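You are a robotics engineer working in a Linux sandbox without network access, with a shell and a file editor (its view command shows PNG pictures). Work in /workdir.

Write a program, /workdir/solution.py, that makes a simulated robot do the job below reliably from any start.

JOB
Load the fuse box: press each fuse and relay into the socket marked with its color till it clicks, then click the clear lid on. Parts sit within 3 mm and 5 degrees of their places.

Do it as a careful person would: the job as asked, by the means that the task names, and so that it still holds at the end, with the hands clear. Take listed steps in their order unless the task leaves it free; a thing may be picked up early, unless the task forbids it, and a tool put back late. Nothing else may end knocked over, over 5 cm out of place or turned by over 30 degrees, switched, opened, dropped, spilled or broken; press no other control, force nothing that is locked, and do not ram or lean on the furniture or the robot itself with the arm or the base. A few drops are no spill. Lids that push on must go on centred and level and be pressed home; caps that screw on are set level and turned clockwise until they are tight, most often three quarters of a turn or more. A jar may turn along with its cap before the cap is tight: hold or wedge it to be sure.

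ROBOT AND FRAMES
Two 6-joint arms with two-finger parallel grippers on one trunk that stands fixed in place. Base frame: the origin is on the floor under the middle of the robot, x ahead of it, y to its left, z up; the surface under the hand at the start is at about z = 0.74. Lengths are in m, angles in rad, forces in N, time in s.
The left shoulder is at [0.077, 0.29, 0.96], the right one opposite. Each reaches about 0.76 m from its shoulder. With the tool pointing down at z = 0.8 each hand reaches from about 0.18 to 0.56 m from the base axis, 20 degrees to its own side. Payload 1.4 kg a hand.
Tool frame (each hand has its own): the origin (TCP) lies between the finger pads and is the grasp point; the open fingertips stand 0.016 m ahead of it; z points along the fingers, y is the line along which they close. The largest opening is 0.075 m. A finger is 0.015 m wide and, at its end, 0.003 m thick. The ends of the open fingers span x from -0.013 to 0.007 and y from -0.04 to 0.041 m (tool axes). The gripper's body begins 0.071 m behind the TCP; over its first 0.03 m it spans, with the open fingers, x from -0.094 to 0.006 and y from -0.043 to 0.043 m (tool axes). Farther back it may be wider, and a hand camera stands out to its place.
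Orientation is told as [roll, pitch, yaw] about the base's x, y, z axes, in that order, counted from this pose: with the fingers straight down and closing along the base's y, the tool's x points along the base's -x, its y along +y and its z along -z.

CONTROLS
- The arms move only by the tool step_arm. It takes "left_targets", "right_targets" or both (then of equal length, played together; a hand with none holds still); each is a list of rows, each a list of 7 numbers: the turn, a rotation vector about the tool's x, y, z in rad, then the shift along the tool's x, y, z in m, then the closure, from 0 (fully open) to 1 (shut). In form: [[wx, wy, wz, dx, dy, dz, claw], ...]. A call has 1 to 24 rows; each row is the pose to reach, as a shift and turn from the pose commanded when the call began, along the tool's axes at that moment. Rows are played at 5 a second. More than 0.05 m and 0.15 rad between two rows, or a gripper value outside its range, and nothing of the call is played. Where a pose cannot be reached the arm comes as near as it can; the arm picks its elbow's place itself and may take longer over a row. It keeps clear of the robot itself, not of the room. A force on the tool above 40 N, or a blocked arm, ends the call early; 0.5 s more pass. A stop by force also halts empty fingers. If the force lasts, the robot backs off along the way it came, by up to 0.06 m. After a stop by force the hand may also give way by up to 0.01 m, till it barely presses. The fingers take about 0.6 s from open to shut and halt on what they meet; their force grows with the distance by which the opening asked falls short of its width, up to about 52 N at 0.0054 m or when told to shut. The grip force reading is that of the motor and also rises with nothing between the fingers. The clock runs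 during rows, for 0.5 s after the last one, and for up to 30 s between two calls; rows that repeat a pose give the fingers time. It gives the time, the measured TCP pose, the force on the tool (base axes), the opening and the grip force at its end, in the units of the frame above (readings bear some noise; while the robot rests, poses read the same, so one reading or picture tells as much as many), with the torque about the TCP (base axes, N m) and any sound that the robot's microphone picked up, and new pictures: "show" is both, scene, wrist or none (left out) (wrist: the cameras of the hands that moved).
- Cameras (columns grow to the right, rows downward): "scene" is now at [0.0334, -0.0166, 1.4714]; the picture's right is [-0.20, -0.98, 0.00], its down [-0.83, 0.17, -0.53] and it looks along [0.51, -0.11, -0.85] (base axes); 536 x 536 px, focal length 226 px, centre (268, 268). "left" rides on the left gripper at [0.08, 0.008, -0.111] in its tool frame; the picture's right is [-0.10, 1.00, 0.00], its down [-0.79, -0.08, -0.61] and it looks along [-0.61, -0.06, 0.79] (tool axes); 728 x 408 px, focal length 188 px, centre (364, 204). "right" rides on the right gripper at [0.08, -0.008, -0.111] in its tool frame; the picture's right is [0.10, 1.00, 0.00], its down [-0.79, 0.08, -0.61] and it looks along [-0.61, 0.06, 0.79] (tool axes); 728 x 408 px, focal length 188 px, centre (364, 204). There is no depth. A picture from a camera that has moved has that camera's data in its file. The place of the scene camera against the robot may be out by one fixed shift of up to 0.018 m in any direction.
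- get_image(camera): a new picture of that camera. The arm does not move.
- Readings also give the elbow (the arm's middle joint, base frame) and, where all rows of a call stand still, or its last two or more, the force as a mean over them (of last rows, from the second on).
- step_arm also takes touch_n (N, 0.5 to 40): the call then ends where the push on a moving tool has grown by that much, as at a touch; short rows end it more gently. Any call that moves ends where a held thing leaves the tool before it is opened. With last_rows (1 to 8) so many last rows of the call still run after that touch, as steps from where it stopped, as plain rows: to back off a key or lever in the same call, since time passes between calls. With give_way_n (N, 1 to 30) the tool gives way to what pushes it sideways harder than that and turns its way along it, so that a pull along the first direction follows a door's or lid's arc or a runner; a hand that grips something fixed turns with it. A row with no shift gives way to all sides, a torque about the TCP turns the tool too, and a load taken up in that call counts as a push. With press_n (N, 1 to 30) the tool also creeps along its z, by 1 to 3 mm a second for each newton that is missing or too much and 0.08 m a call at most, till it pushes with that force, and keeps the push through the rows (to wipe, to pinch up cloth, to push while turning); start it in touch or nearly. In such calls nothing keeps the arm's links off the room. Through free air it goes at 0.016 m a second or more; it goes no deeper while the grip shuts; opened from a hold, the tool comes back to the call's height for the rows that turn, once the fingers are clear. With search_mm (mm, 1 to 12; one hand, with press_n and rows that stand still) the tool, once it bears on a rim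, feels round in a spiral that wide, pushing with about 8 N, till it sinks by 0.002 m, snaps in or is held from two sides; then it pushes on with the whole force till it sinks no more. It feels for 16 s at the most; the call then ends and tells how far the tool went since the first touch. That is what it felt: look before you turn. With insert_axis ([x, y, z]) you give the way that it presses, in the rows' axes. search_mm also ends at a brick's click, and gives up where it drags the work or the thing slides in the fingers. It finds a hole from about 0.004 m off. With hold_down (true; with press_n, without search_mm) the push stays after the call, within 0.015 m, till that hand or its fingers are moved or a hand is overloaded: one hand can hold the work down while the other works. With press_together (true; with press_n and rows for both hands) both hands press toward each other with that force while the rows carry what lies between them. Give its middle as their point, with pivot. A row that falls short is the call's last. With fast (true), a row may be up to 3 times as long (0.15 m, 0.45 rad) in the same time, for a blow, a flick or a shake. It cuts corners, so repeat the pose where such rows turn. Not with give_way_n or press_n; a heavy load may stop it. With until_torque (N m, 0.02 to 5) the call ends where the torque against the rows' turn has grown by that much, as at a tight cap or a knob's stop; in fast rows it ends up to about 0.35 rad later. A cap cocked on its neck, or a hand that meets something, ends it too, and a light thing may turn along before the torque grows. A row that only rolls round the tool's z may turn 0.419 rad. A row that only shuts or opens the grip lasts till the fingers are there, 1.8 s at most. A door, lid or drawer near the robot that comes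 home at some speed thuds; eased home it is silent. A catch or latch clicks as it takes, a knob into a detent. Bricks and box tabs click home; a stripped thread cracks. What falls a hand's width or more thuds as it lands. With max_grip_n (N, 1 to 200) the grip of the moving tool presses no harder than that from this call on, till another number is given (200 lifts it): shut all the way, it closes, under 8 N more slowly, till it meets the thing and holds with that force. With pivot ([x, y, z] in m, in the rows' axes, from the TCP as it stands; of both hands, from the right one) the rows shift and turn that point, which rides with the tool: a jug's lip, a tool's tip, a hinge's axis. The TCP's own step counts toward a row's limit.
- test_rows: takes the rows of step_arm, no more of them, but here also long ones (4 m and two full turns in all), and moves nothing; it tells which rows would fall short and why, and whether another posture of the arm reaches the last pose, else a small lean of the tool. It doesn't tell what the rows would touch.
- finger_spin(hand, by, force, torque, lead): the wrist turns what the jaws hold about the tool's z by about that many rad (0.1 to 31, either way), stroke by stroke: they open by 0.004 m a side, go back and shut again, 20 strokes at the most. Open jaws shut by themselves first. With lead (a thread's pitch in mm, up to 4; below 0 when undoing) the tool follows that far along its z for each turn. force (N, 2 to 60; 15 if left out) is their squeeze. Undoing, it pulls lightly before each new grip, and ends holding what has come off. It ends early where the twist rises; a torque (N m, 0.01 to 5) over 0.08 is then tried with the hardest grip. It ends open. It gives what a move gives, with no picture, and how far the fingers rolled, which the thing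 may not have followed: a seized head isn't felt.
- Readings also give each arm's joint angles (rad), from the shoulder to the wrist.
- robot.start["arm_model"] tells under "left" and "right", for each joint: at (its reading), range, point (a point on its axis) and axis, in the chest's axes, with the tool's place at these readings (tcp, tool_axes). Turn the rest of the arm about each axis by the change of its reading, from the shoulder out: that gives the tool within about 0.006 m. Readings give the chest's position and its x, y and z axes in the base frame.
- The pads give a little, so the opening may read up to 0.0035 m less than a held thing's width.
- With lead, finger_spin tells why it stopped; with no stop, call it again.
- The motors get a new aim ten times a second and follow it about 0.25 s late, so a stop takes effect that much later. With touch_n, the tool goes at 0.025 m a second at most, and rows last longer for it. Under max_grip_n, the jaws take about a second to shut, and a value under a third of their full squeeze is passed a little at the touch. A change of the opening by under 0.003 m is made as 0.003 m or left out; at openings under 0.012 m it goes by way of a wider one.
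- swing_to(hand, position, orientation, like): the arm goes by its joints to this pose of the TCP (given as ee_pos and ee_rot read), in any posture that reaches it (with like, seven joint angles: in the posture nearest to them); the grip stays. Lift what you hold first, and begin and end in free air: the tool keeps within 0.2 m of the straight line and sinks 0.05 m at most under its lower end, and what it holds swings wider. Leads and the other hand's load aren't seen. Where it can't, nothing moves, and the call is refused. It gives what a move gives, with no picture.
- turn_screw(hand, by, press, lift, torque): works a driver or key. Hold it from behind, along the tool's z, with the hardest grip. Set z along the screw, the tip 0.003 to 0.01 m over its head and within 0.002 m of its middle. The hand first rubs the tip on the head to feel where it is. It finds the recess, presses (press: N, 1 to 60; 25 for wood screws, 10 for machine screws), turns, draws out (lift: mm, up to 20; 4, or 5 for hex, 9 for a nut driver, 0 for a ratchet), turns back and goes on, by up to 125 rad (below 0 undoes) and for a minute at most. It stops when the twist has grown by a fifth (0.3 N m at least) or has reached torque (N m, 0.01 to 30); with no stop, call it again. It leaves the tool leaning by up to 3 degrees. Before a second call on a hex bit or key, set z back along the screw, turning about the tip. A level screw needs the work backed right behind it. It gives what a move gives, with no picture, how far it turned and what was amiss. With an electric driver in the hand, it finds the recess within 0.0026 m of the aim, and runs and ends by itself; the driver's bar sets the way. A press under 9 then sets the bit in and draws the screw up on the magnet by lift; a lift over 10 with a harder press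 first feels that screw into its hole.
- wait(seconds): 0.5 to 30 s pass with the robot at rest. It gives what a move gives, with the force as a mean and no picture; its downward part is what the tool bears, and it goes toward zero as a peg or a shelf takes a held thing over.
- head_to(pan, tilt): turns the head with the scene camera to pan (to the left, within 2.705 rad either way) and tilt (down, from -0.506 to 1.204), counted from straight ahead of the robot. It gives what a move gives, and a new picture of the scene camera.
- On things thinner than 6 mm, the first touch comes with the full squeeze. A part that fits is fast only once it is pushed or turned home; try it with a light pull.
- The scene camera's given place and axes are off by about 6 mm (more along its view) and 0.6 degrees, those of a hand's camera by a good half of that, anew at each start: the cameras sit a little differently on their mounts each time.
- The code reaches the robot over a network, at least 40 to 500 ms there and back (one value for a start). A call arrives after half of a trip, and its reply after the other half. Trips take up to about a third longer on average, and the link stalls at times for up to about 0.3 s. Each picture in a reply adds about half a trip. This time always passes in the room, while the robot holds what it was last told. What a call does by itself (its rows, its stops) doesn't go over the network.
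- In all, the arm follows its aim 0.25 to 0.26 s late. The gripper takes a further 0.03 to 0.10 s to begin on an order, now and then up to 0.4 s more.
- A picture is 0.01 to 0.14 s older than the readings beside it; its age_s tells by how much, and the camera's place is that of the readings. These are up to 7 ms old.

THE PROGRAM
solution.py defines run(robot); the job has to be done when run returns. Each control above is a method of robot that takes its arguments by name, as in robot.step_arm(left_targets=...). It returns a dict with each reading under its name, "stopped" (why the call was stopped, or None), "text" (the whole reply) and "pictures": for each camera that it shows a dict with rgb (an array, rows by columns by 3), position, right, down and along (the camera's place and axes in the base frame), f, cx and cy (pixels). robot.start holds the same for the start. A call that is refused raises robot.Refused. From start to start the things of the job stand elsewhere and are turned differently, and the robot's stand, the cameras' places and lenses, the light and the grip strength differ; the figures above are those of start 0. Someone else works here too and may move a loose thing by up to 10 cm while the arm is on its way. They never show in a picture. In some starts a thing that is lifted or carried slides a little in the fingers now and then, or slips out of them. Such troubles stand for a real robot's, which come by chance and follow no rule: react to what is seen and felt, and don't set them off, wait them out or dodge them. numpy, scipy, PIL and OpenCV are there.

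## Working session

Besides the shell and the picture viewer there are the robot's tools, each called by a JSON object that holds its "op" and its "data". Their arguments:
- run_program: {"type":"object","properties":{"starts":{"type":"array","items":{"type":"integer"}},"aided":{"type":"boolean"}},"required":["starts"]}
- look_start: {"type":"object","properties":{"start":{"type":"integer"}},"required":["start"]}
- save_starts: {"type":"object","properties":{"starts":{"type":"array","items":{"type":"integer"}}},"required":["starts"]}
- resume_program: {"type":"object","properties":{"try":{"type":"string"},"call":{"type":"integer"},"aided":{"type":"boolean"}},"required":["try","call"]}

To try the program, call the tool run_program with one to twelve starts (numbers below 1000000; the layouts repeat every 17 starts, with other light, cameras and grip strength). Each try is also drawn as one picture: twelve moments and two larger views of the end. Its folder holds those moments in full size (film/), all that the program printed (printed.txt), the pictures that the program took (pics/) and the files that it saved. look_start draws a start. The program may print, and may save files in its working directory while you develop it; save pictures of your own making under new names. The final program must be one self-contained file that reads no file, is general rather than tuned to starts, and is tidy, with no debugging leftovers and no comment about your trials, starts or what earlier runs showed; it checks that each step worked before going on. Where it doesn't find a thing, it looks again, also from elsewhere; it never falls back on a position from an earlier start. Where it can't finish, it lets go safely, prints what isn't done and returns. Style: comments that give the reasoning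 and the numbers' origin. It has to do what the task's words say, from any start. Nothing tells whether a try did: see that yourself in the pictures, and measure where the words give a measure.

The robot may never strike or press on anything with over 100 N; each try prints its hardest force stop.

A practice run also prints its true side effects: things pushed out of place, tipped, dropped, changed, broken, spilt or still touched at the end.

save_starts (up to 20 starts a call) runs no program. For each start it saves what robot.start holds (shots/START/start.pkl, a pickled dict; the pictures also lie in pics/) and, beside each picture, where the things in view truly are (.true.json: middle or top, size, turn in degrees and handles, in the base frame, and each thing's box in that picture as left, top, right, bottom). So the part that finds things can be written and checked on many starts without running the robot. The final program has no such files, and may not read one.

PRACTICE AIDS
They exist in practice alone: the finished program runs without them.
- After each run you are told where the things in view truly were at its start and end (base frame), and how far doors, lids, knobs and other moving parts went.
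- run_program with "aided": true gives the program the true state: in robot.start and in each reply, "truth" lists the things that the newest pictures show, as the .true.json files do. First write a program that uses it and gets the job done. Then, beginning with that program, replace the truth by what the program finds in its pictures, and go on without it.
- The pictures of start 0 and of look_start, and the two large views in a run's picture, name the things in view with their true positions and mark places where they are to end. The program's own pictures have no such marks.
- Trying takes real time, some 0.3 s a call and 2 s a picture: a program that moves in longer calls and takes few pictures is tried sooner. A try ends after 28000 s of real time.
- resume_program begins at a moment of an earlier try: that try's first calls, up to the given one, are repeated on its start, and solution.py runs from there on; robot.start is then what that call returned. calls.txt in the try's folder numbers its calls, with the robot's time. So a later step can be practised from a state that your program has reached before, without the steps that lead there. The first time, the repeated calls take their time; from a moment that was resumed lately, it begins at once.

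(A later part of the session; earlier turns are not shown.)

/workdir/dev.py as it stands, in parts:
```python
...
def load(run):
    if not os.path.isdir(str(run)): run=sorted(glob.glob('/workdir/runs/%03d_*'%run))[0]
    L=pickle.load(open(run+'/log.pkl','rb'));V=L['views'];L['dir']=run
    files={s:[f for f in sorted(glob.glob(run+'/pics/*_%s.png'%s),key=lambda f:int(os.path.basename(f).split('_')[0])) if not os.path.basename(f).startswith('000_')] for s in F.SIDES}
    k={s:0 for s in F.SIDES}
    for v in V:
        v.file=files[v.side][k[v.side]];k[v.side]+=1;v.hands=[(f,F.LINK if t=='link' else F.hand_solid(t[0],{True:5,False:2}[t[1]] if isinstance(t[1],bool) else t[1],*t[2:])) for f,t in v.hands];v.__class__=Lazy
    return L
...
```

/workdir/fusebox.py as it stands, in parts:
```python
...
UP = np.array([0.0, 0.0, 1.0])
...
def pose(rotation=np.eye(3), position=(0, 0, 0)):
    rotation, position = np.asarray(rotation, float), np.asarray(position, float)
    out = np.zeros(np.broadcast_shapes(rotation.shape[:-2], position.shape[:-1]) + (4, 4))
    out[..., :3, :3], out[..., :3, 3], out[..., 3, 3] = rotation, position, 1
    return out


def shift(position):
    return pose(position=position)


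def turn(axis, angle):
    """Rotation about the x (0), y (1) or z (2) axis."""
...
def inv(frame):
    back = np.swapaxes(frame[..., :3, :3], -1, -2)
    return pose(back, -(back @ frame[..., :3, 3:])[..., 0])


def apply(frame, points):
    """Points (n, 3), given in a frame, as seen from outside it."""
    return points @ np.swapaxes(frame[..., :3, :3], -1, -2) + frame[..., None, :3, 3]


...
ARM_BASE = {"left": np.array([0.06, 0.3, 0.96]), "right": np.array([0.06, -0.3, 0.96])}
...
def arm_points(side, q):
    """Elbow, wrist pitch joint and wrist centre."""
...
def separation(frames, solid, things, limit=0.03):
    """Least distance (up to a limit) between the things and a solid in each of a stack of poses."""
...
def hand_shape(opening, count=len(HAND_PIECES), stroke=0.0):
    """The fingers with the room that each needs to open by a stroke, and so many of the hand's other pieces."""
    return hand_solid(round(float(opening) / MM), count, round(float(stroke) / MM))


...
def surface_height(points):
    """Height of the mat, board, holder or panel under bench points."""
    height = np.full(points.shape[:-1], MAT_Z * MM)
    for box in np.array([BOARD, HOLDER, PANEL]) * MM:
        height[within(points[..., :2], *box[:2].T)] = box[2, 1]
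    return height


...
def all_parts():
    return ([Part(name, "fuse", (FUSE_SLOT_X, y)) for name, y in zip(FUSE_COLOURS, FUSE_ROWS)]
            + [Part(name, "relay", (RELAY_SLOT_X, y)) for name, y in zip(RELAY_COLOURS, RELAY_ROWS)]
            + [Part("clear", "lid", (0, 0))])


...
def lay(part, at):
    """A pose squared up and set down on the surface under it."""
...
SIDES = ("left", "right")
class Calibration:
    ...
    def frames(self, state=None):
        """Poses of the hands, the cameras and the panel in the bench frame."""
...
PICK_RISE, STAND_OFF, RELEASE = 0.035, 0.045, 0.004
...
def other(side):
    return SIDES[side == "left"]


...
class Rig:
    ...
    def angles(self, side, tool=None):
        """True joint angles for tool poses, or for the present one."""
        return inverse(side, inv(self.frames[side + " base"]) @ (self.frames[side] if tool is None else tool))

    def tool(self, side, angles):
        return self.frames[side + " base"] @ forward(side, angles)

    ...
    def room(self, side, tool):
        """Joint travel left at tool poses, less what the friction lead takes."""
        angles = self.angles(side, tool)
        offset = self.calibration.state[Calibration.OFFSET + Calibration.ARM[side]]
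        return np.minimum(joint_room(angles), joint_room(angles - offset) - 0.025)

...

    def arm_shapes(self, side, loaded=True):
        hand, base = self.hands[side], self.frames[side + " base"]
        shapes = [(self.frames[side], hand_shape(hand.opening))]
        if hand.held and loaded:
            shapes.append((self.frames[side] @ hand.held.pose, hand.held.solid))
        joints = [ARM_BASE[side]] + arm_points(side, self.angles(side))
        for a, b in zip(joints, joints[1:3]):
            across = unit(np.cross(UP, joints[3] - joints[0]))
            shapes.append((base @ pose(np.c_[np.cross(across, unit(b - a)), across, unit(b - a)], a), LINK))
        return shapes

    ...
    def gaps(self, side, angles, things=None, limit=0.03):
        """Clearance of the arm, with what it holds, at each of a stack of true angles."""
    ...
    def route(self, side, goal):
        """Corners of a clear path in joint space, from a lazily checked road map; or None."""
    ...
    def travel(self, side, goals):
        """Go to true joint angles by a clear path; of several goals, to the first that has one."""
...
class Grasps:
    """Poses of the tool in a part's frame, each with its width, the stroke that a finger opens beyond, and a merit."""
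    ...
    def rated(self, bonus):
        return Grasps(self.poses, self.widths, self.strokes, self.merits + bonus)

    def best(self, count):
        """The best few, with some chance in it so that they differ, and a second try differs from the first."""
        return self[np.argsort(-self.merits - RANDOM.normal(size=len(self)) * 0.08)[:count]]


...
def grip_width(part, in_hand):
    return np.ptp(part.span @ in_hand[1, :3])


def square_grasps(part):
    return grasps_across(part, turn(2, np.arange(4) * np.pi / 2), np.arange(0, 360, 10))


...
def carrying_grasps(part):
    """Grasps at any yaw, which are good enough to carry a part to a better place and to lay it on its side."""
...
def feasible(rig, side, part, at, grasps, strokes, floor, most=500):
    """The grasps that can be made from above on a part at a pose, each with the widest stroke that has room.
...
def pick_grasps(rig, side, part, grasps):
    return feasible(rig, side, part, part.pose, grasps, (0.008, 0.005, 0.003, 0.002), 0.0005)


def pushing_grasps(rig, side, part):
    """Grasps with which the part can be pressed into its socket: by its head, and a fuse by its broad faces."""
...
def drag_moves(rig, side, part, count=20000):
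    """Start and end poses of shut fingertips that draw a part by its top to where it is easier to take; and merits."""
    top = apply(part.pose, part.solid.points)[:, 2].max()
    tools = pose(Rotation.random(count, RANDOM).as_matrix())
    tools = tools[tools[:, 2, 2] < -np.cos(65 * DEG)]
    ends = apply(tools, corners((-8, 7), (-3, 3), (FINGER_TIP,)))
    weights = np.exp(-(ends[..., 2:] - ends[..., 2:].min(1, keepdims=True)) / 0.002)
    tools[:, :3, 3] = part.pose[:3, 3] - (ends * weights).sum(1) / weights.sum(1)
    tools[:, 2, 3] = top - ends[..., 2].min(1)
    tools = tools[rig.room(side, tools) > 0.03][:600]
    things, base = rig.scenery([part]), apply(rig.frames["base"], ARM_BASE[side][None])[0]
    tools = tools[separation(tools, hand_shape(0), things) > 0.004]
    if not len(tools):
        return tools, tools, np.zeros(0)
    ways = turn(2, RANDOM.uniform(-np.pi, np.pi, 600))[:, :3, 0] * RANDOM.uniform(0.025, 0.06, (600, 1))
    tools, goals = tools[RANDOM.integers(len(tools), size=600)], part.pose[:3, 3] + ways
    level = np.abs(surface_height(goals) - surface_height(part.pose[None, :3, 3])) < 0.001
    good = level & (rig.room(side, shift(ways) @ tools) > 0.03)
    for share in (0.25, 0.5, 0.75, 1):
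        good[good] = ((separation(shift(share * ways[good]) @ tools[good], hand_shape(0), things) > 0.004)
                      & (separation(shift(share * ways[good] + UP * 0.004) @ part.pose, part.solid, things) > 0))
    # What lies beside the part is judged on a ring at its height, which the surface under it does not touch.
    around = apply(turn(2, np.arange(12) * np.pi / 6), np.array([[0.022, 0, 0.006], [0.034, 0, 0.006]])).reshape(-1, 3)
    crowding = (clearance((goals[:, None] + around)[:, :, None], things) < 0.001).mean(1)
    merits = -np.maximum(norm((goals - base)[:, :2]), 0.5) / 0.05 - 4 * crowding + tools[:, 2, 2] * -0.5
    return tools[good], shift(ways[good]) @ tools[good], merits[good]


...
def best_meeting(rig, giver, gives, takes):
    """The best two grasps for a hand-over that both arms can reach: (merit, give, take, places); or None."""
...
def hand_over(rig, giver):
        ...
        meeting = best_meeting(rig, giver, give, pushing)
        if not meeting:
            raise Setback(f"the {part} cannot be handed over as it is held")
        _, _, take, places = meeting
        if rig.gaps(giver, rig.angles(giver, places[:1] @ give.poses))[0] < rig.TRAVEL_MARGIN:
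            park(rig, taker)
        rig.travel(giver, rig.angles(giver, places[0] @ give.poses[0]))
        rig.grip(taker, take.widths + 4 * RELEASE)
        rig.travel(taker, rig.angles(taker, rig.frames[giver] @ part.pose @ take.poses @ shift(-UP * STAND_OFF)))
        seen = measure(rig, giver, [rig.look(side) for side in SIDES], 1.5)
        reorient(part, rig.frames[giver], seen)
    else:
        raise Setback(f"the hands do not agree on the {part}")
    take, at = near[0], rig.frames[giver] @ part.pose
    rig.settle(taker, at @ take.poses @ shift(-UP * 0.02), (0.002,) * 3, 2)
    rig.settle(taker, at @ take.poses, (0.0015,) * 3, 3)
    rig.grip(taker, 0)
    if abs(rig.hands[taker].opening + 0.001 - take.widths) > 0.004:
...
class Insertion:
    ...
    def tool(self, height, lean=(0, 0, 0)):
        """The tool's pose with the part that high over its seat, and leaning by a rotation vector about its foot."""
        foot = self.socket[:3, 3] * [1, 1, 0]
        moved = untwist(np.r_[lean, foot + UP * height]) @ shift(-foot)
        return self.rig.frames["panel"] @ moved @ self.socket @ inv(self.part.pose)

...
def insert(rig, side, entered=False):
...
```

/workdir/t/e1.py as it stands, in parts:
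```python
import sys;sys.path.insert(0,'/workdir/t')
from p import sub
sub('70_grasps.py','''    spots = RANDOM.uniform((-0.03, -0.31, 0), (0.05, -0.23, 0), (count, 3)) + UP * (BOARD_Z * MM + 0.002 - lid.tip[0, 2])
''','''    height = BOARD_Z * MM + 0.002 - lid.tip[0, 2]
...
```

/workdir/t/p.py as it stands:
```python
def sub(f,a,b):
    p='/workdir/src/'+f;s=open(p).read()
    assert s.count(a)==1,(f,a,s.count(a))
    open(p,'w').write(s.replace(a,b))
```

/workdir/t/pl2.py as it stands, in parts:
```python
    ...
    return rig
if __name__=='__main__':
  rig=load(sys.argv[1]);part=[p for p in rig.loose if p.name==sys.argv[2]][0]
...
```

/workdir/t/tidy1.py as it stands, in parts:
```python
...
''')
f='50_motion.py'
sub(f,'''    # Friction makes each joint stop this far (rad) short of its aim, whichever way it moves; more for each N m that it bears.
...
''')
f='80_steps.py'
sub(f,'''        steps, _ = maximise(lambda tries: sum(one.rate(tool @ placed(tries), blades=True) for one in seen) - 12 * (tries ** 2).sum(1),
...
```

```bash
cd /workdir && sed -n 208,218p runs/032_start101/log.txt | cut -c1-200; echo; sed -n 96,104p runs/033_start204/log.txt | cut -c1-200; echo;  sed -n 186,192p runs/033_start204/log.txt | cut -c1-200; echo; sed -n 285,291p runs/033_start214/log.txt | cut -c1-200; echo; sed -n 99,105p runs/033_start216/log.txt | cut -c1-200; echo; sed -n 4,11p runs/034_start300/log.txt | cut -c1-200; ls runs/032_start88/ck*.pkl; cat dev.py | head -30
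```

```text
[796 1734]    push 21 at[29. 69.  2.] e[-1.6 -0.7 -5.8] tilt 0.9/1 [ 2.   1.8 14.6]
[799 1736]   measure#61 d [ 0.2 -2.4  0. ] [0.7 0.1 0.3] at[32. 70.  7.] e[ 0.9  0.3 -1.4] tilt 2.7/1 0.65 0.55
[801 1742]  SEATED horn relay at[32. 70.  7.] e[ 0.9 -0.1 -0.5] tilt 0.0/1
[807 1758] INSPECT clear lid v193-194 q0.88 at[  49. -357.  -12.] e[ 1.5 -1.2 -0.6] tilt 5.9/6 yaw 111.9/112 q0.88
[807 1758]  pick right w14 s8 m4.5 y[ 1. -0.  0.] z[-0.  -0.5 -0.9] p[ 0.  5. 15.] ()
[814 1773]    settle r 3 [-2.9  1.4 -1. ] [-1.4 -2.2  1.  -4.8  1.3 -2.3]
[817 1778]  picked w13.4 at[  42. -355.   14.] e[ 1.1 -0.7  0.6] tilt 6.8/7 yaw 111.4/112 q0.88
[819 1786] >> no clear path for the left arm
[826 1812]  laid at[  47. -359.  -24.] e[  0.7  -3.3 -14. ] tilt 0.0/6 yaw 111.8/112 q0.88
[834 1830] INSPECT clear lid v196-198 q0.91 at[  47. -357.  -11.] e[ 1.1 -1.2 -0.9] tilt 5.7/6 yaw 111.9/112 q0.91
[834 1830]  pick right w14 s8 m4.5 y[ 1. -0.  0.] z[-0.  -0.5 -0.9] p[ 0.  4. 14.] ()

[402 854]    push 3 at[-17. -40.  12.] e[ 1.2  0.3 -1.2] tilt 0.4/2 [3.2 0.6 6.7]
[405 858] ! None ['heard: snap']
[405 858]    push 16 at[-17. -40.   1.] e[ 0.9 -0.4 -3.6] tilt 0.2/2 [-3.1 -0.2 14.4]
[408 859]   measure#27 d [-0.   0.7 -0.3] [-0.1 -0.1  0.3] at[-17. -40.   5.] e[ 1.5 -0.4 -0.3] tilt 0.6/2 0.78 0.93
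[410 866]  SEATED brown fuse at[-17. -41.   4.] e[ 1.8  0.3 -0.5] tilt 0.0/0
[410 866] >> no clear path for the left arm
[410 866] >> no clear path for the left arm
[418 918] INSPECT blue fuse v99-100 q1.29 at[-129.  -13.  -50.] e[0.6 0.7 0.5] tilt 86.0/90
[418 918]  pick right w34 s8 m2.1 y[-0.  -0.1  1. ] z[-0.2 -1.  -0.1] p[ 5. 14. -5.] (20,)

[703 1478]  SEATED green fuse at[-17.  67.   4.] e[ 0.8  0.3 -0.5] tilt 0.0/1
[708 1489] INSPECT horn relay v163-164 q0.72 at[ 93. 391. -41.] e[1.2 1.1 0. ] tilt 90.0/90
[708 1489]  pick left w28 s8 m3.0 y[0. 1. 0.] z[-0.9  0.  -0.3] p[10.  0. -9.] ()
[716 1503]  picked w27.0 at[ 94. 392.  -7.] e[ 1.8 -0.8  0.2] tilt 89.8/90
[719 1510] >> no clear path for the right arm
[723 1527]  laid at[-182.  304.  -41.] e[1.3 1.8 0. ] tilt 90.0/90
[730 1541] INSPECT horn relay v166-167 q0.71 at[-182.  303.  -41.] e[0.8 0.8 0. ] tilt 90.0/90

[1161 2446] ! None ['heard: snap']
[1161 2446]    push 23 at[-2.  0. 15.] e[-1.6  0.3 -6.1] tilt 2.2/0 yaw 90.3/90 q0.94 [ 3.8  3.2 16.1]
[1164 2447]   measure#77 d [0.5 1.2 0.1] [ 0.1 -0.1 -0.3] at[ 1.  0. 20.] e[ 1.2  0.  -0.5] tilt 0.3/0 yaw 89.9/90 q0.94 0.69 0.66
[1166 2451]  SEATED clear lid at[ 0. -0. 21.] e[ 0.4 -0.2  0. ] tilt 0.0/0 yaw 90.1/90 q0.94
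[1166 2451] >> no clear path for the left arm
[1168 2468] >> All fuses and relays are in, and the lid is on.

[397 820]  picked w28.1 at[-162.  244.  -13.] e[-0.8  1.1 -1.1] tilt 100.3/101
[403 832]   measure#30 d [-0.1 -1.   0.5] [-1.9  0.3 -0.9] at[-145.  260.   40.] e[ 0.9 -0.3  0.1] tilt 53.9/54 0.99 0.57
[407 839]    take w7.8
[409 842]  passed w7.8 [-4. -0. 19.] [ 0.2  0.  -1. ] at[-145.  260.   40.] e[-0.  -0.2 -0.1] tilt 53.9/54
[411 850] >> no clear path for the left arm
[415 871]  laid at[-205.  255.  -51.] e[ 8.8 -4.9  0.5] tilt 0.0/90
[423 889] INSPECT blue fuse v96-98 q1.35 at[-213.  260.  -49.] e[0.6 0.3 1.8] tilt 89.8/90

[59 149]  picked w27.5 at[ 92. 258.  11.] e[ 2.5  1.5 -1.2] tilt 0.7/1
[63 161]  laid at[-205.  317.  -41.] e[-6.  -7.6  0. ] tilt 90.0/90
[67 170] INSPECT horn relay v21-22 q0.66 at[-199.  325.  -41.] e[0.1 0.1 0. ] tilt 90.0/90
[67 170]  pick left w28 s8 m3.1 y[0. 1. 0.] z[-1.  0. -0.] p[  5.   0. -12.] ()
[75 190]  picked w26.7 at[-199.  326.   -7.] e[ 0.8 -0.1  0.8] tilt 89.9/90
[79 200] >> no clear path for the right arm
[82 218]    settle l 2 [-0.6 -0.2  3.6] [  0.3  15.5  -0.9 -15.8   2.6   3.2]
[84 221]  laid at[-191.  321.  -41.] e[1.1 1.2 0. ] tilt 90.0/90
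runs/032_start88/ck141.pkl
runs/032_start88/ck159.pkl
runs/032_start88/ck212.pkl
runs/032_start88/ck230.pkl
runs/032_start88/ck277.pkl
runs/032_start88/ck295.pkl
runs/032_start88/ck341.pkl
runs/032_start88/ck388.pkl
runs/032_start88/ck41.pkl
runs/032_start88/ck438.pkl
runs/032_start88/ck485.pkl
runs/032_start88/ck529.pkl
runs/032_start88/ck578.pkl
runs/032_start88/ck60.pkl
runs/032_start88/ck615.pkl
runs/032_start88/ck634.pkl
runs/032_start88/ck682.pkl
runs/032_start88/ck719.pkl
runs/032_start88/ck80.pkl
runs/032_start88/ck96.pkl
import sys;sys.path.insert(0,'/workdir')
import fusebox as F,numpy as np,cv2,pickle
np.set_printoptions(precision=1,suppress=True,linewidth=200)
def crop(v,centre,half,s,marks=(),gain=1,text=None):
    """upright crop round pixel centre; marks = [(pixels,colour)]"""
    hx,hy=(half,half) if np.isscalar(half) else half
    c=np.array(centre,float);A=np.array([[-s,0,(c[0]-.5+hx)*s-.5],[0,-s,(c[1]-.5+hy)*s-.5]])
    im=cv2.warpAffine(np.clip(v.rgb*float(gain),0,255).astype(np.uint8),A,(int(2*hx*s),int(2*hy*s)),flags=cv2.INTER_CUBIC)
    for u,col in marks:
        for p in np.reshape(u,(-1,2)):
            q=((c+[hx,hy]-p)*s-.5)
            if abs(q).max()<1e4: cv2.circle(im,tuple((q*16).round().astype(int).tolist()),12,col,-1,cv2.LINE_AA,4)
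    if text: cv2.putText(im,text,(2,12),cv2.FONT_HERSHEY_SIMPLEX,.4,(0,0,0),3);cv2.putText(im,text,(2,12),cv2.FONT_HERSHEY_SIMPLEX,.4,(255,255,0),1)
    return im
def sheet(ims,cols,out='v/a.png'):
    ims=list(ims)
    while len(ims)%cols: ims.append(ims[0]*0)
    cv2.imwrite(out,np.vstack([np.hstack(ims[i:i+cols]) for i in range(0,len(ims),cols)])[:,:,::-1])
import glob,os
def load(run):
    if not os.path.isdir(str(run)): run=sorted(glob.glob('/workdir/runs/%03d_*'%run))[0]
    L=pickle.load(open(run+'/log.pkl','rb'));V=L['views'];L['dir']=run
    files={s:[f for f in sorted(glob.glob(run+'/pics/*_%s.png'%s),key=lambda f:int(os.path.basename(f).split('_')[0])) if not os.path.basename(f).startswith('000_')] for s in F.SIDES}
    k={s:0 for s in F.SIDES}
    for v in V:
        v.file=files[v.side][k[v.side]];k[v.side]+=1;v.hands=[(f,F.LINK if t=='link' else F.hand_solid(t[0],{True:5,False:2}[t[1]] if isinstance(t[1],bool) else t[1],*t[2:])) for f,t in v.hands];v.__class__=Lazy
    return L
class Lazy(F.View):
    @property
    def rgb(s):
```

```bash
cd /workdir && cat > t/path.py <<'EOF'
import sys;sys.path.insert(0,'/workdir')
from dev import *
import time
from fusebox import *
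def rig_of(path):
    rig=pickle.load(open(path,'rb'));rig.subject=None
    for p,q in zip(rig.loose,F.all_parts()): p.__dict__={**q.__dict__,**{k:p.__dict__[k] for k in('pose','seated','fit','decoys','visits','clicked','presses','left_at') if k in p.__dict__}}
    return rig
def put(rig,side,q):
    rig.frames[side]=rig.tool(side,np.array(q))
if __name__=='__main__':
    for ck in ('runs/032_start88/ck529.pkl','runs/032_start85/'+sorted(os.listdir('runs/032_start85'))[5]):
        rig=rig_of(ck);print(ck,rig.frames['base'][:3,3])
        for s in SIDES: put(rig,s,rig.PARKED[s])
        part=[p for p in rig.loose if p.name=='green'][0]
        for y in (-.12,-.16,-.2,-.24):
          for x in (.33,.385):
            pos=apply(rig.frames['base'],np.array([[x,y,.75]]))[0]
            part.pose=lay(part,shift(pos)@turn(1,-np.pi/2)@turn(2,np.pi/2))
            out=[]
            for s in SIDES:
                g=pick_grasps(rig,s,part,carrying_grasps(part)).best(1)
                if not len(g): out.append('-');continue
                g=g[0];rig.hands[s].opening=g.widths+2*g.strokes
                q=rig.angles(s,shift(UP*PICK_RISE)@part.pose@g.poses)
                gap=rig.gaps(s,q[None],rig.arm_shapes(other(s)),.05)[0]
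                out.append('%s m%.1f gap%.0f %s'%(s,g.merits,gap*1e3,rig.route(s,q) is not None))
            print(x,y,out,flush=True)
EOF
./py t/path.py 2>&1 | tail -30
```

```text
runs/032_start88/ck529.pkl [-0.5  0.1 -0.8]
0.33 -0.12 ['left m3.0 gap50 True', 'right m3.1 gap50 True']
0.385 -0.12 ['left m2.6 gap50 True', 'right m3.0 gap50 True']
0.33 -0.16 ['left m2.8 gap42 True', 'right m3.1 gap50 True']
0.385 -0.16 ['left m2.5 gap43 True', 'right m3.0 gap50 True']
0.33 -0.2 ['left m2.1 gap50 True', 'right m3.1 gap50 True']
0.385 -0.2 ['left m2.1 gap17 False', 'right m3.0 gap50 True']
0.33 -0.24 ['left m1.8 gap50 True', 'right m3.1 gap50 True']
0.385 -0.24 ['left m1.5 gap12 True', 'right m3.0 gap50 True']
runs/032_start85/ck280.pkl [-0.5  0.2 -0.8]
0.33 -0.12 ['left m3.0 gap50 True', 'right m3.1 gap50 True']
0.385 -0.12 ['left m2.4 gap50 True', 'right m2.4 gap50 True']
0.33 -0.16 ['left m2.8 gap44 True', 'right m3.1 gap50 True']
0.385 -0.16 ['-', '-']
0.33 -0.2 ['left m2.1 gap17 False', 'right m3.1 gap50 True']
0.385 -0.2 ['-', '-']
0.33 -0.24 ['left m1.9 gap48 True', 'right m3.1 gap50 True']
0.385 -0.24 ['-', '-']
```

```bash
cd /workdir && cat > t/path2.py <<'EOF'
import sys;sys.path.insert(0,'/workdir');sys.path.insert(0,'/workdir/t')
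from path import *
rig=rig_of('runs/032_start88/ck529.pkl');R=np.random.default_rng(int(sys.argv[1]))
for n in range(int(sys.argv[2])):
    part=[p for p in rig.loose if p.name==('horn','green')[n%2]][0]
    for s in SIDES: put(rig,s,rig.PARKED[s]);rig.hands[s].held=None
    pos=apply(rig.frames['base'],R.uniform((.28,0,.75),(.36,.2,.75),(1,3)))[0]
    part.pose=lay(part,shift(pos)@turn(2,R.uniform(-1.5,1.5))@turn(1,np.pi/2)@turn(2,np.pi/2))
    push=pushing_grasps(rig,'right',part)
    m=best_meeting(rig,'left',pick_grasps(rig,'left',part,square_grasps(part)),push)
    if not m: print(n,'none');continue
    part.pose=inv(m[1].poses);rig.hands['left'].held=part;rig.hands['left'].opening=m[1].widths
    give=Grasps(inv(part.pose)[None], grip_width(part, part.pose)[None], np.zeros(1), np.zeros(1))
    m=best_meeting(rig,'left',give,push)
    if not m: print(n,'none2');continue
    _,_,take,places=m
    put(rig,'left',rig.angles('left',places[0]@give.poses[0]));rig.hands['right'].opening=take.widths+4*RELEASE
    backs=np.array([0,.02,.045,.07,.1,.13]);tools=rig.frames['left']@part.pose@take.poses@shift(-UP*backs[:,None]);q=rig.angles('right',tools)
    gp=rig.gaps('right',q,rig.arm_shapes('left'),.08)*1e3;t=time.time();r=rig.route('right',q[2]);t=time.time()-t
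    print(n,part.name,'gap',gp.round(),'room',rig.room('right',tools).round(2)*100,None if r is None else len(r),'%.1fs'%t,[rig.route('right',x) is not None for x in q[3:5]] if r is None else '',flush=True)
EOF
(./py t/path2.py 1 30 > /tmp/p1.txt 2>&1 &  ./py t/path2.py 2 30 > /tmp/p2.txt 2>&1; wait); cat /tmp/p1.txt /tmp/p2.txt | awk '!/\] 2 0\./' | cut -c1-150; cat /tmp/p1.txt /tmp/p2.txt | wc -l
```

```text
0 horn gap [ 8.  8. 24. 45. 70. 80.] room [53. 50. 46. 44. 43. 43.] 3 0.2s 
1 none
2 horn gap [ 6.  8. 25. 46. 72. 80.] room [16. 14. 12.  9.  5. -0.] 3 1.2s 
3 none
4 none
8 horn gap [ 8.  8. 22. 44. 68. 80.] room [18. 19. 21. 22. 12. -8.] 3 1.0s 
11 green gap [ 5.  8. 28. 50. 71. 80.] room [ 26.  23.  18.  12.   1. -16.] 3 0.5s 
15 green gap [ 5.  8. 28. 49. 59. 71.] room [62. 58. 54. 49. 43. 37.] 3 1.8s 
16 horn gap [ 8.  8. 30. 54. 77. 80.] room [30. 30. 30. 30. 30. 30.] 3 0.4s 
17 green gap [ 2.  5. 23. 42. 64. 79.] room [21. 23. 20. 16. 13.  5.] 3 0.4s 
20 horn gap [-2.  2. 10. 26. 39. 51.] room [49. 53. 53. 53. 47. 29.] 4 0.8s 
23 green gap [ 2.  2. 18. 35. 54. 66.] room [ 32.  28.  23.  19.  11. -10.] 3 0.8s 
25 green gap [ 5.  8. 28. 50. 71. 80.] room [ 30.  24.  14.   2. -14. -33.] 3 0.2s 
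27 green gap [ 3.  7. 25. 43. 65. 71.] room [ 11.  21.  10.  -9. -36. -59.] 3 0.3s 
28 horn gap [ 4.  8. 27. 46. 66. 80.] room [58. 58. 53. 49. 45. 43.] 3 0.2s 
29 none
1 green gap [ 2.  5. 23. 42. 64. 79.] room [ 25.  22.  17.  11.   1. -13.] 3 0.5s 
5 green gap [ 5.  8. 28. 50. 71. 80.] room [62. 56. 50. 45. 40. 36.] 3 0.3s 
6 horn gap [ 6.  8. 33. 52. 61. 79.] room [31. 29. 26. 20. 14.  9.] 3 0.4s 
7 green gap [ 5.  8. 28. 50. 71. 80.] room [43. 40. 38. 36. 36. 38.] 3 0.3s 
11 green gap [ 2.  5. 23. 42. 64. 79.] room [10. 12. 17. 18. 17.  3.] 3 0.9s 
12 none
13 green gap [ 5.  8. 28. 50. 71. 80.] room [60. 53. 45. 38. 30. 23.] 3 0.2s 
16 none
17 green gap [ 5.  8. 28. 50. 71. 80.] room [63. 58. 54. 50. 47. 46.] 3 0.3s 
19 green gap [ 2.  5. 23. 42. 64. 79.] room [23. 21. 18. 15.  9. -0.] 3 0.3s 
20 horn gap [ 6.  8. 30. 46. 54. 64.] room [71. 69. 65. 61. 56. 51.] 3 0.4s 
22 none
23 none
24 horn gap [ 6.  6. 15. 24. 35. 47.] room [47. 54. 55. 52. 50. 48.] 3 2.7s 
27 green gap [ 2.  5. 23. 42. 64. 79.] room [59. 53. 46. 40. 34. 29.] 3 0.2s 
28 horn gap [ 6.  8. 30. 52. 61. 79.] room [23. 20. 17. 14.  8.  2.] 3 0.1s 
29 green gap [ 5.  8. 28. 50. 71. 80.] room [55. 49. 41. 35. 28. 22.] 3 0.5s 
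60
```

```bash
cd /workdir && sed -i 's/R.uniform(-1.5,1.5)/R.uniform(-3.1,3.1)/; s/R.uniform((.28,0,.75),(.36,.2,.75),(1,3))/R.uniform((.28,0,.75),(.38,.25,.75),(1,3))/' t/path2.py && (timeout 560 ./py t/path2.py 3 300 > /tmp/p1.txt 2>&1 &  timeout 560 ./py t/path2.py 4 300 > /tmp/p2.txt 2>&1; wait); cat /tmp/p1.txt /tmp/p2.txt | grep None | cut -c1-150; cat /tmp/p1.txt /tmp/p2.txt | grep -c gap
```

```text
286 horn gap [ 1.  5. 10. 14. 28. 35.] room [46. 49. 51. 55. 60. 67.] None 5.0s [False, True]
84 horn gap [ 3.  6. 14. 17. 21. 26.] room [71. 75. 80. 85. 76. 63.] None 4.7s [False, True]
505
```

```bash
cd /workdir && cat > /tmp/patch.py <<'EOF'
import sys;sys.path.insert(0,'/workdir/t')
from p import sub
sub('50_motion.py','''    def arm_shapes(self, side, loaded=True):
        hand, base = self.hands[side], self.frames[side + " base"]
        shapes = [(self.frames[side], hand_shape(hand.opening))]
        if hand.held and loaded:
            shapes.append((self.frames[side] @ hand.held.pose, hand.held.solid))
        joints = [ARM_BASE[side]] + arm_points(side, self.angles(side))
''','''    def arm_shapes(self, side, loaded=True, parked=False):
        hand, base = self.hands[side], self.frames[side + " base"]
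        angles = self.PARKED[side] if parked else self.angles(side)
        shapes = [(self.tool(side, angles), hand_shape(hand.opening))]
        if hand.held and loaded:
            shapes.append((self.tool(side, angles) @ hand.held.pose, hand.held.solid))
        joints = [ARM_BASE[side]] + arm_points(side, angles)
''')
sub('70_grasps.py','''    return feasible(rig, side, part, part.pose, grasps, (0.008, 0.005, 0.003, 0.002), 0.0005)
''','''    """Grasps for a resting part. The other arm will be parked, and paths keep 32 mm from it if they can."""
    grasps = feasible(rig, side, part, part.pose, grasps, (0.008, 0.005, 0.003, 0.002), 0.0005)
    above = rig.angles(side, shift(UP * PICK_RISE) @ part.pose @ grasps.poses)
    return grasps.rated((rig.gaps(side, above, rig.arm_shapes(other(side), parked=True), 0.032) - 0.032) / 0.01)
''')
sub('70_grasps.py','''    for share in (0.25, 0.5, 0.75, 1):
        good[good] = ((separation(shift(share * ways[good]) @ tools[good], hand_shape(0), things) > 0.004)
                      & (separation(shift(share * ways[good] + UP * 0.004) @ part.pose, part.solid, things) > 0))
''','''    # Fingers that slip off the part sink to the surface, so ways are preferred where they would catch on no edge.
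    sunk, safe = shift(UP * (surface_height(part.pose[None, :3, 3])[0] + 0.004 - top)) @ tools, good.copy()
    for share in (0.25, 0.5, 0.75, 1):
        good[good] = ((separation(shift(share * ways[good]) @ tools[good], hand_shape(0), things) > 0.004)
                      & (separation(shift(share * ways[good] + UP * 0.004) @ part.pose, part.solid, things) > 0))
        safe[good] &= separation(shift(share * ways[good]) @ sunk[good], hand_shape(0), things) > 0.002
''')
sub('70_grasps.py','''/ 0.05 - 4 * crowding + tools[:, 2, 2] * -0.5
''','''/ 0.05 - 4 * crowding + 0.6 * safe - tools[:, 2, 2] / 2
''')
sub('80_steps.py','''        rig.travel(taker, rig.angles(taker, rig.frames[giver] @ part.pose @ take.poses @ shift(-UP * STAND_OFF)))
''','''        # Where the way past the giver is too narrow for the path search, the straight approach begins farther back.
        stands = rig.frames[giver] @ part.pose @ take.poses @ shift(-np.outer([STAND_OFF, 0.1], UP))
        rig.travel(taker, rig.angles(taker, stands[:1 + (rig.room(taker, stands[1]) > 0.05)]))
''')
EOF
./py /tmp/patch.py && ./build.sh && ./py t/names.py; awk 'length>120' fusebox.py; ./py t/path.py 2>&1 | tail -30
cat > t/drag2.py <<'EOF'
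import sys;sys.path.insert(0,'/workdir');sys.path.insert(0,'/workdir/t')
from path import *
rig=rig_of('runs/032_start89/'+sorted(glob.glob1('runs/032_start89','ck*'),key=lambda s:int(s[2:-4]))[1])
for s in SIDES: put(rig,s,rig.PARKED[s])
print(abs(rig.tool('left',rig.angles('left'))-rig.frames['left']).max())
part=[p for p in rig.loose if p.name=='horn'][0];print(apply(inv(rig.frames['base']),part.pose[None,:3,3])*1e3,part.pose[:3,2])
for k in range(6):
    t=time.time();a,b,m=drag_moves(rig,'left',part);i=m.argmax();print(len(m),'%.2f'%m[i],(b[i]-a[i])[:3,3]*1e3,a[i][:3,2],'%.1fs'%(time.time()-t))
EOF
./py t/drag2.py; grep -h "drag" runs/032_start8[89]/log.txt runs/032_start9*/log.txt | cut -c1-150 | head -20
```

```text
unused ['run']
runs/032_start88/ck529.pkl [-0.5  0.1 -0.8]
0.33 -0.12 ['left m3.0 gap50 True', 'right m3.1 gap50 True']
0.385 -0.12 ['left m2.6 gap50 True', 'right m3.0 gap50 True']
0.33 -0.16 ['left m2.8 gap42 True', 'right m3.1 gap50 True']
0.385 -0.16 ['left m2.5 gap43 True', 'right m3.0 gap50 True']
0.33 -0.2 ['left m2.1 gap50 True', 'right m3.1 gap50 True']
0.385 -0.2 ['left m1.7 gap29 True', 'right m3.0 gap50 True']
0.33 -0.24 ['left m1.9 gap47 True', 'right m3.1 gap50 True']
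0.385 -0.24 ['left m1.3 gap46 True', 'right m3.0 gap50 True']
runs/032_start85/ck280.pkl [-0.5  0.2 -0.8]
0.33 -0.12 ['left m3.0 gap50 True', 'right m3.1 gap50 True']
0.385 -0.12 ['left m2.4 gap50 True', 'right m2.4 gap50 True']
0.33 -0.16 ['left m2.8 gap44 True', 'right m3.1 gap50 True']
0.385 -0.16 ['-', '-']
0.33 -0.2 ['left m1.4 gap35 True', 'right m3.1 gap50 True']
0.385 -0.2 ['-', '-']
0.33 -0.24 ['left m1.8 gap50 True', 'right m3.1 gap50 True']
0.385 -0.24 ['-', '-']
1.1102230246251565e-16
[[750.3 131.3 754. ]] [-0.  0. -1.]
280 -12.71 [-27.5  14.    0. ] [ 0.5 -0.6 -0.6] 1.1s
260 -12.50 [-33.1  37.4   0. ] [ 0.8 -0.2 -0.6] 1.0s
275 -12.41 [-32.8  50.2   0. ] [ 0.7  0.1 -0.7] 1.2s
273 -12.66 [-25.6  32.6   0. ] [ 0.7 -0.4 -0.6] 1.1s
283 -12.50 [-32.6  36.4   0. ] [ 0.6 -0.5 -0.6] 1.0s
301 -12.42 [-35.3  46.1   0. ] [ 0.7 -0.3 -0.6] 1.1s
[660 1402]  drag left [-46.7  37.    0. ] at[257. 293. -35.] e[1.7 0.8 1.6] tilt 180.0/180
[669 1425]  dragged at[196. 331. -35.] e[-21.7  16.7   5.6] tilt 180.0/90
[473 1000]  drag right [ 48.4 -13.3   0. ] at[ 60. 161. -36.] e[ 1.4 -0.2  0.4] tilt 90.0/90
[481 1021]  dragged at[103. 150. -36.] e[ 2.  -3.9  0.4] tilt 90.0/90
[56 160]  drag right [-51.8 -16.8   0. ] at[168.   3. -36.] e[0.4 0.1 0.4] tilt 90.0/90
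[63 178]  dragged at[118. -14. -36.] e[-4.1 -1.9  0.4] tilt 90.0/90
[302 678]  drag left [-50.5  30.1   0. ] at[145. 353. -44.] e[ 0.6 -0.2 -0.1] tilt 114.9/116
[311 700]  dragged at[ 79. 382. -44.] e[-68.7  23.6   6.9] tilt 114.9/90
[329 731]  drag left [-54.2  10.2   0. ] at[149. 360. -51.] e[0.7 1.6 0.4] tilt 90.0/90
[337 748]  dragged at[ 96. 368. -51.] e[-5.3  1.   0.4] tilt 90.0/90/workdir/t/drag2.py:3: DeprecationWarning: glob.glob1 is deprecated and will be removed in Python 3.15. Use glob.glob and pass a directory to its root_dir argument instead.
  rig=rig_of('runs/032_start89/'+sorted(glob.glob1('runs/032_start89','ck*'),key=lambda s:int(s[2:-4]))[1])
```

```bash
cd /workdir && cp fusebox.py solution.py
```

```text
(no output)
```

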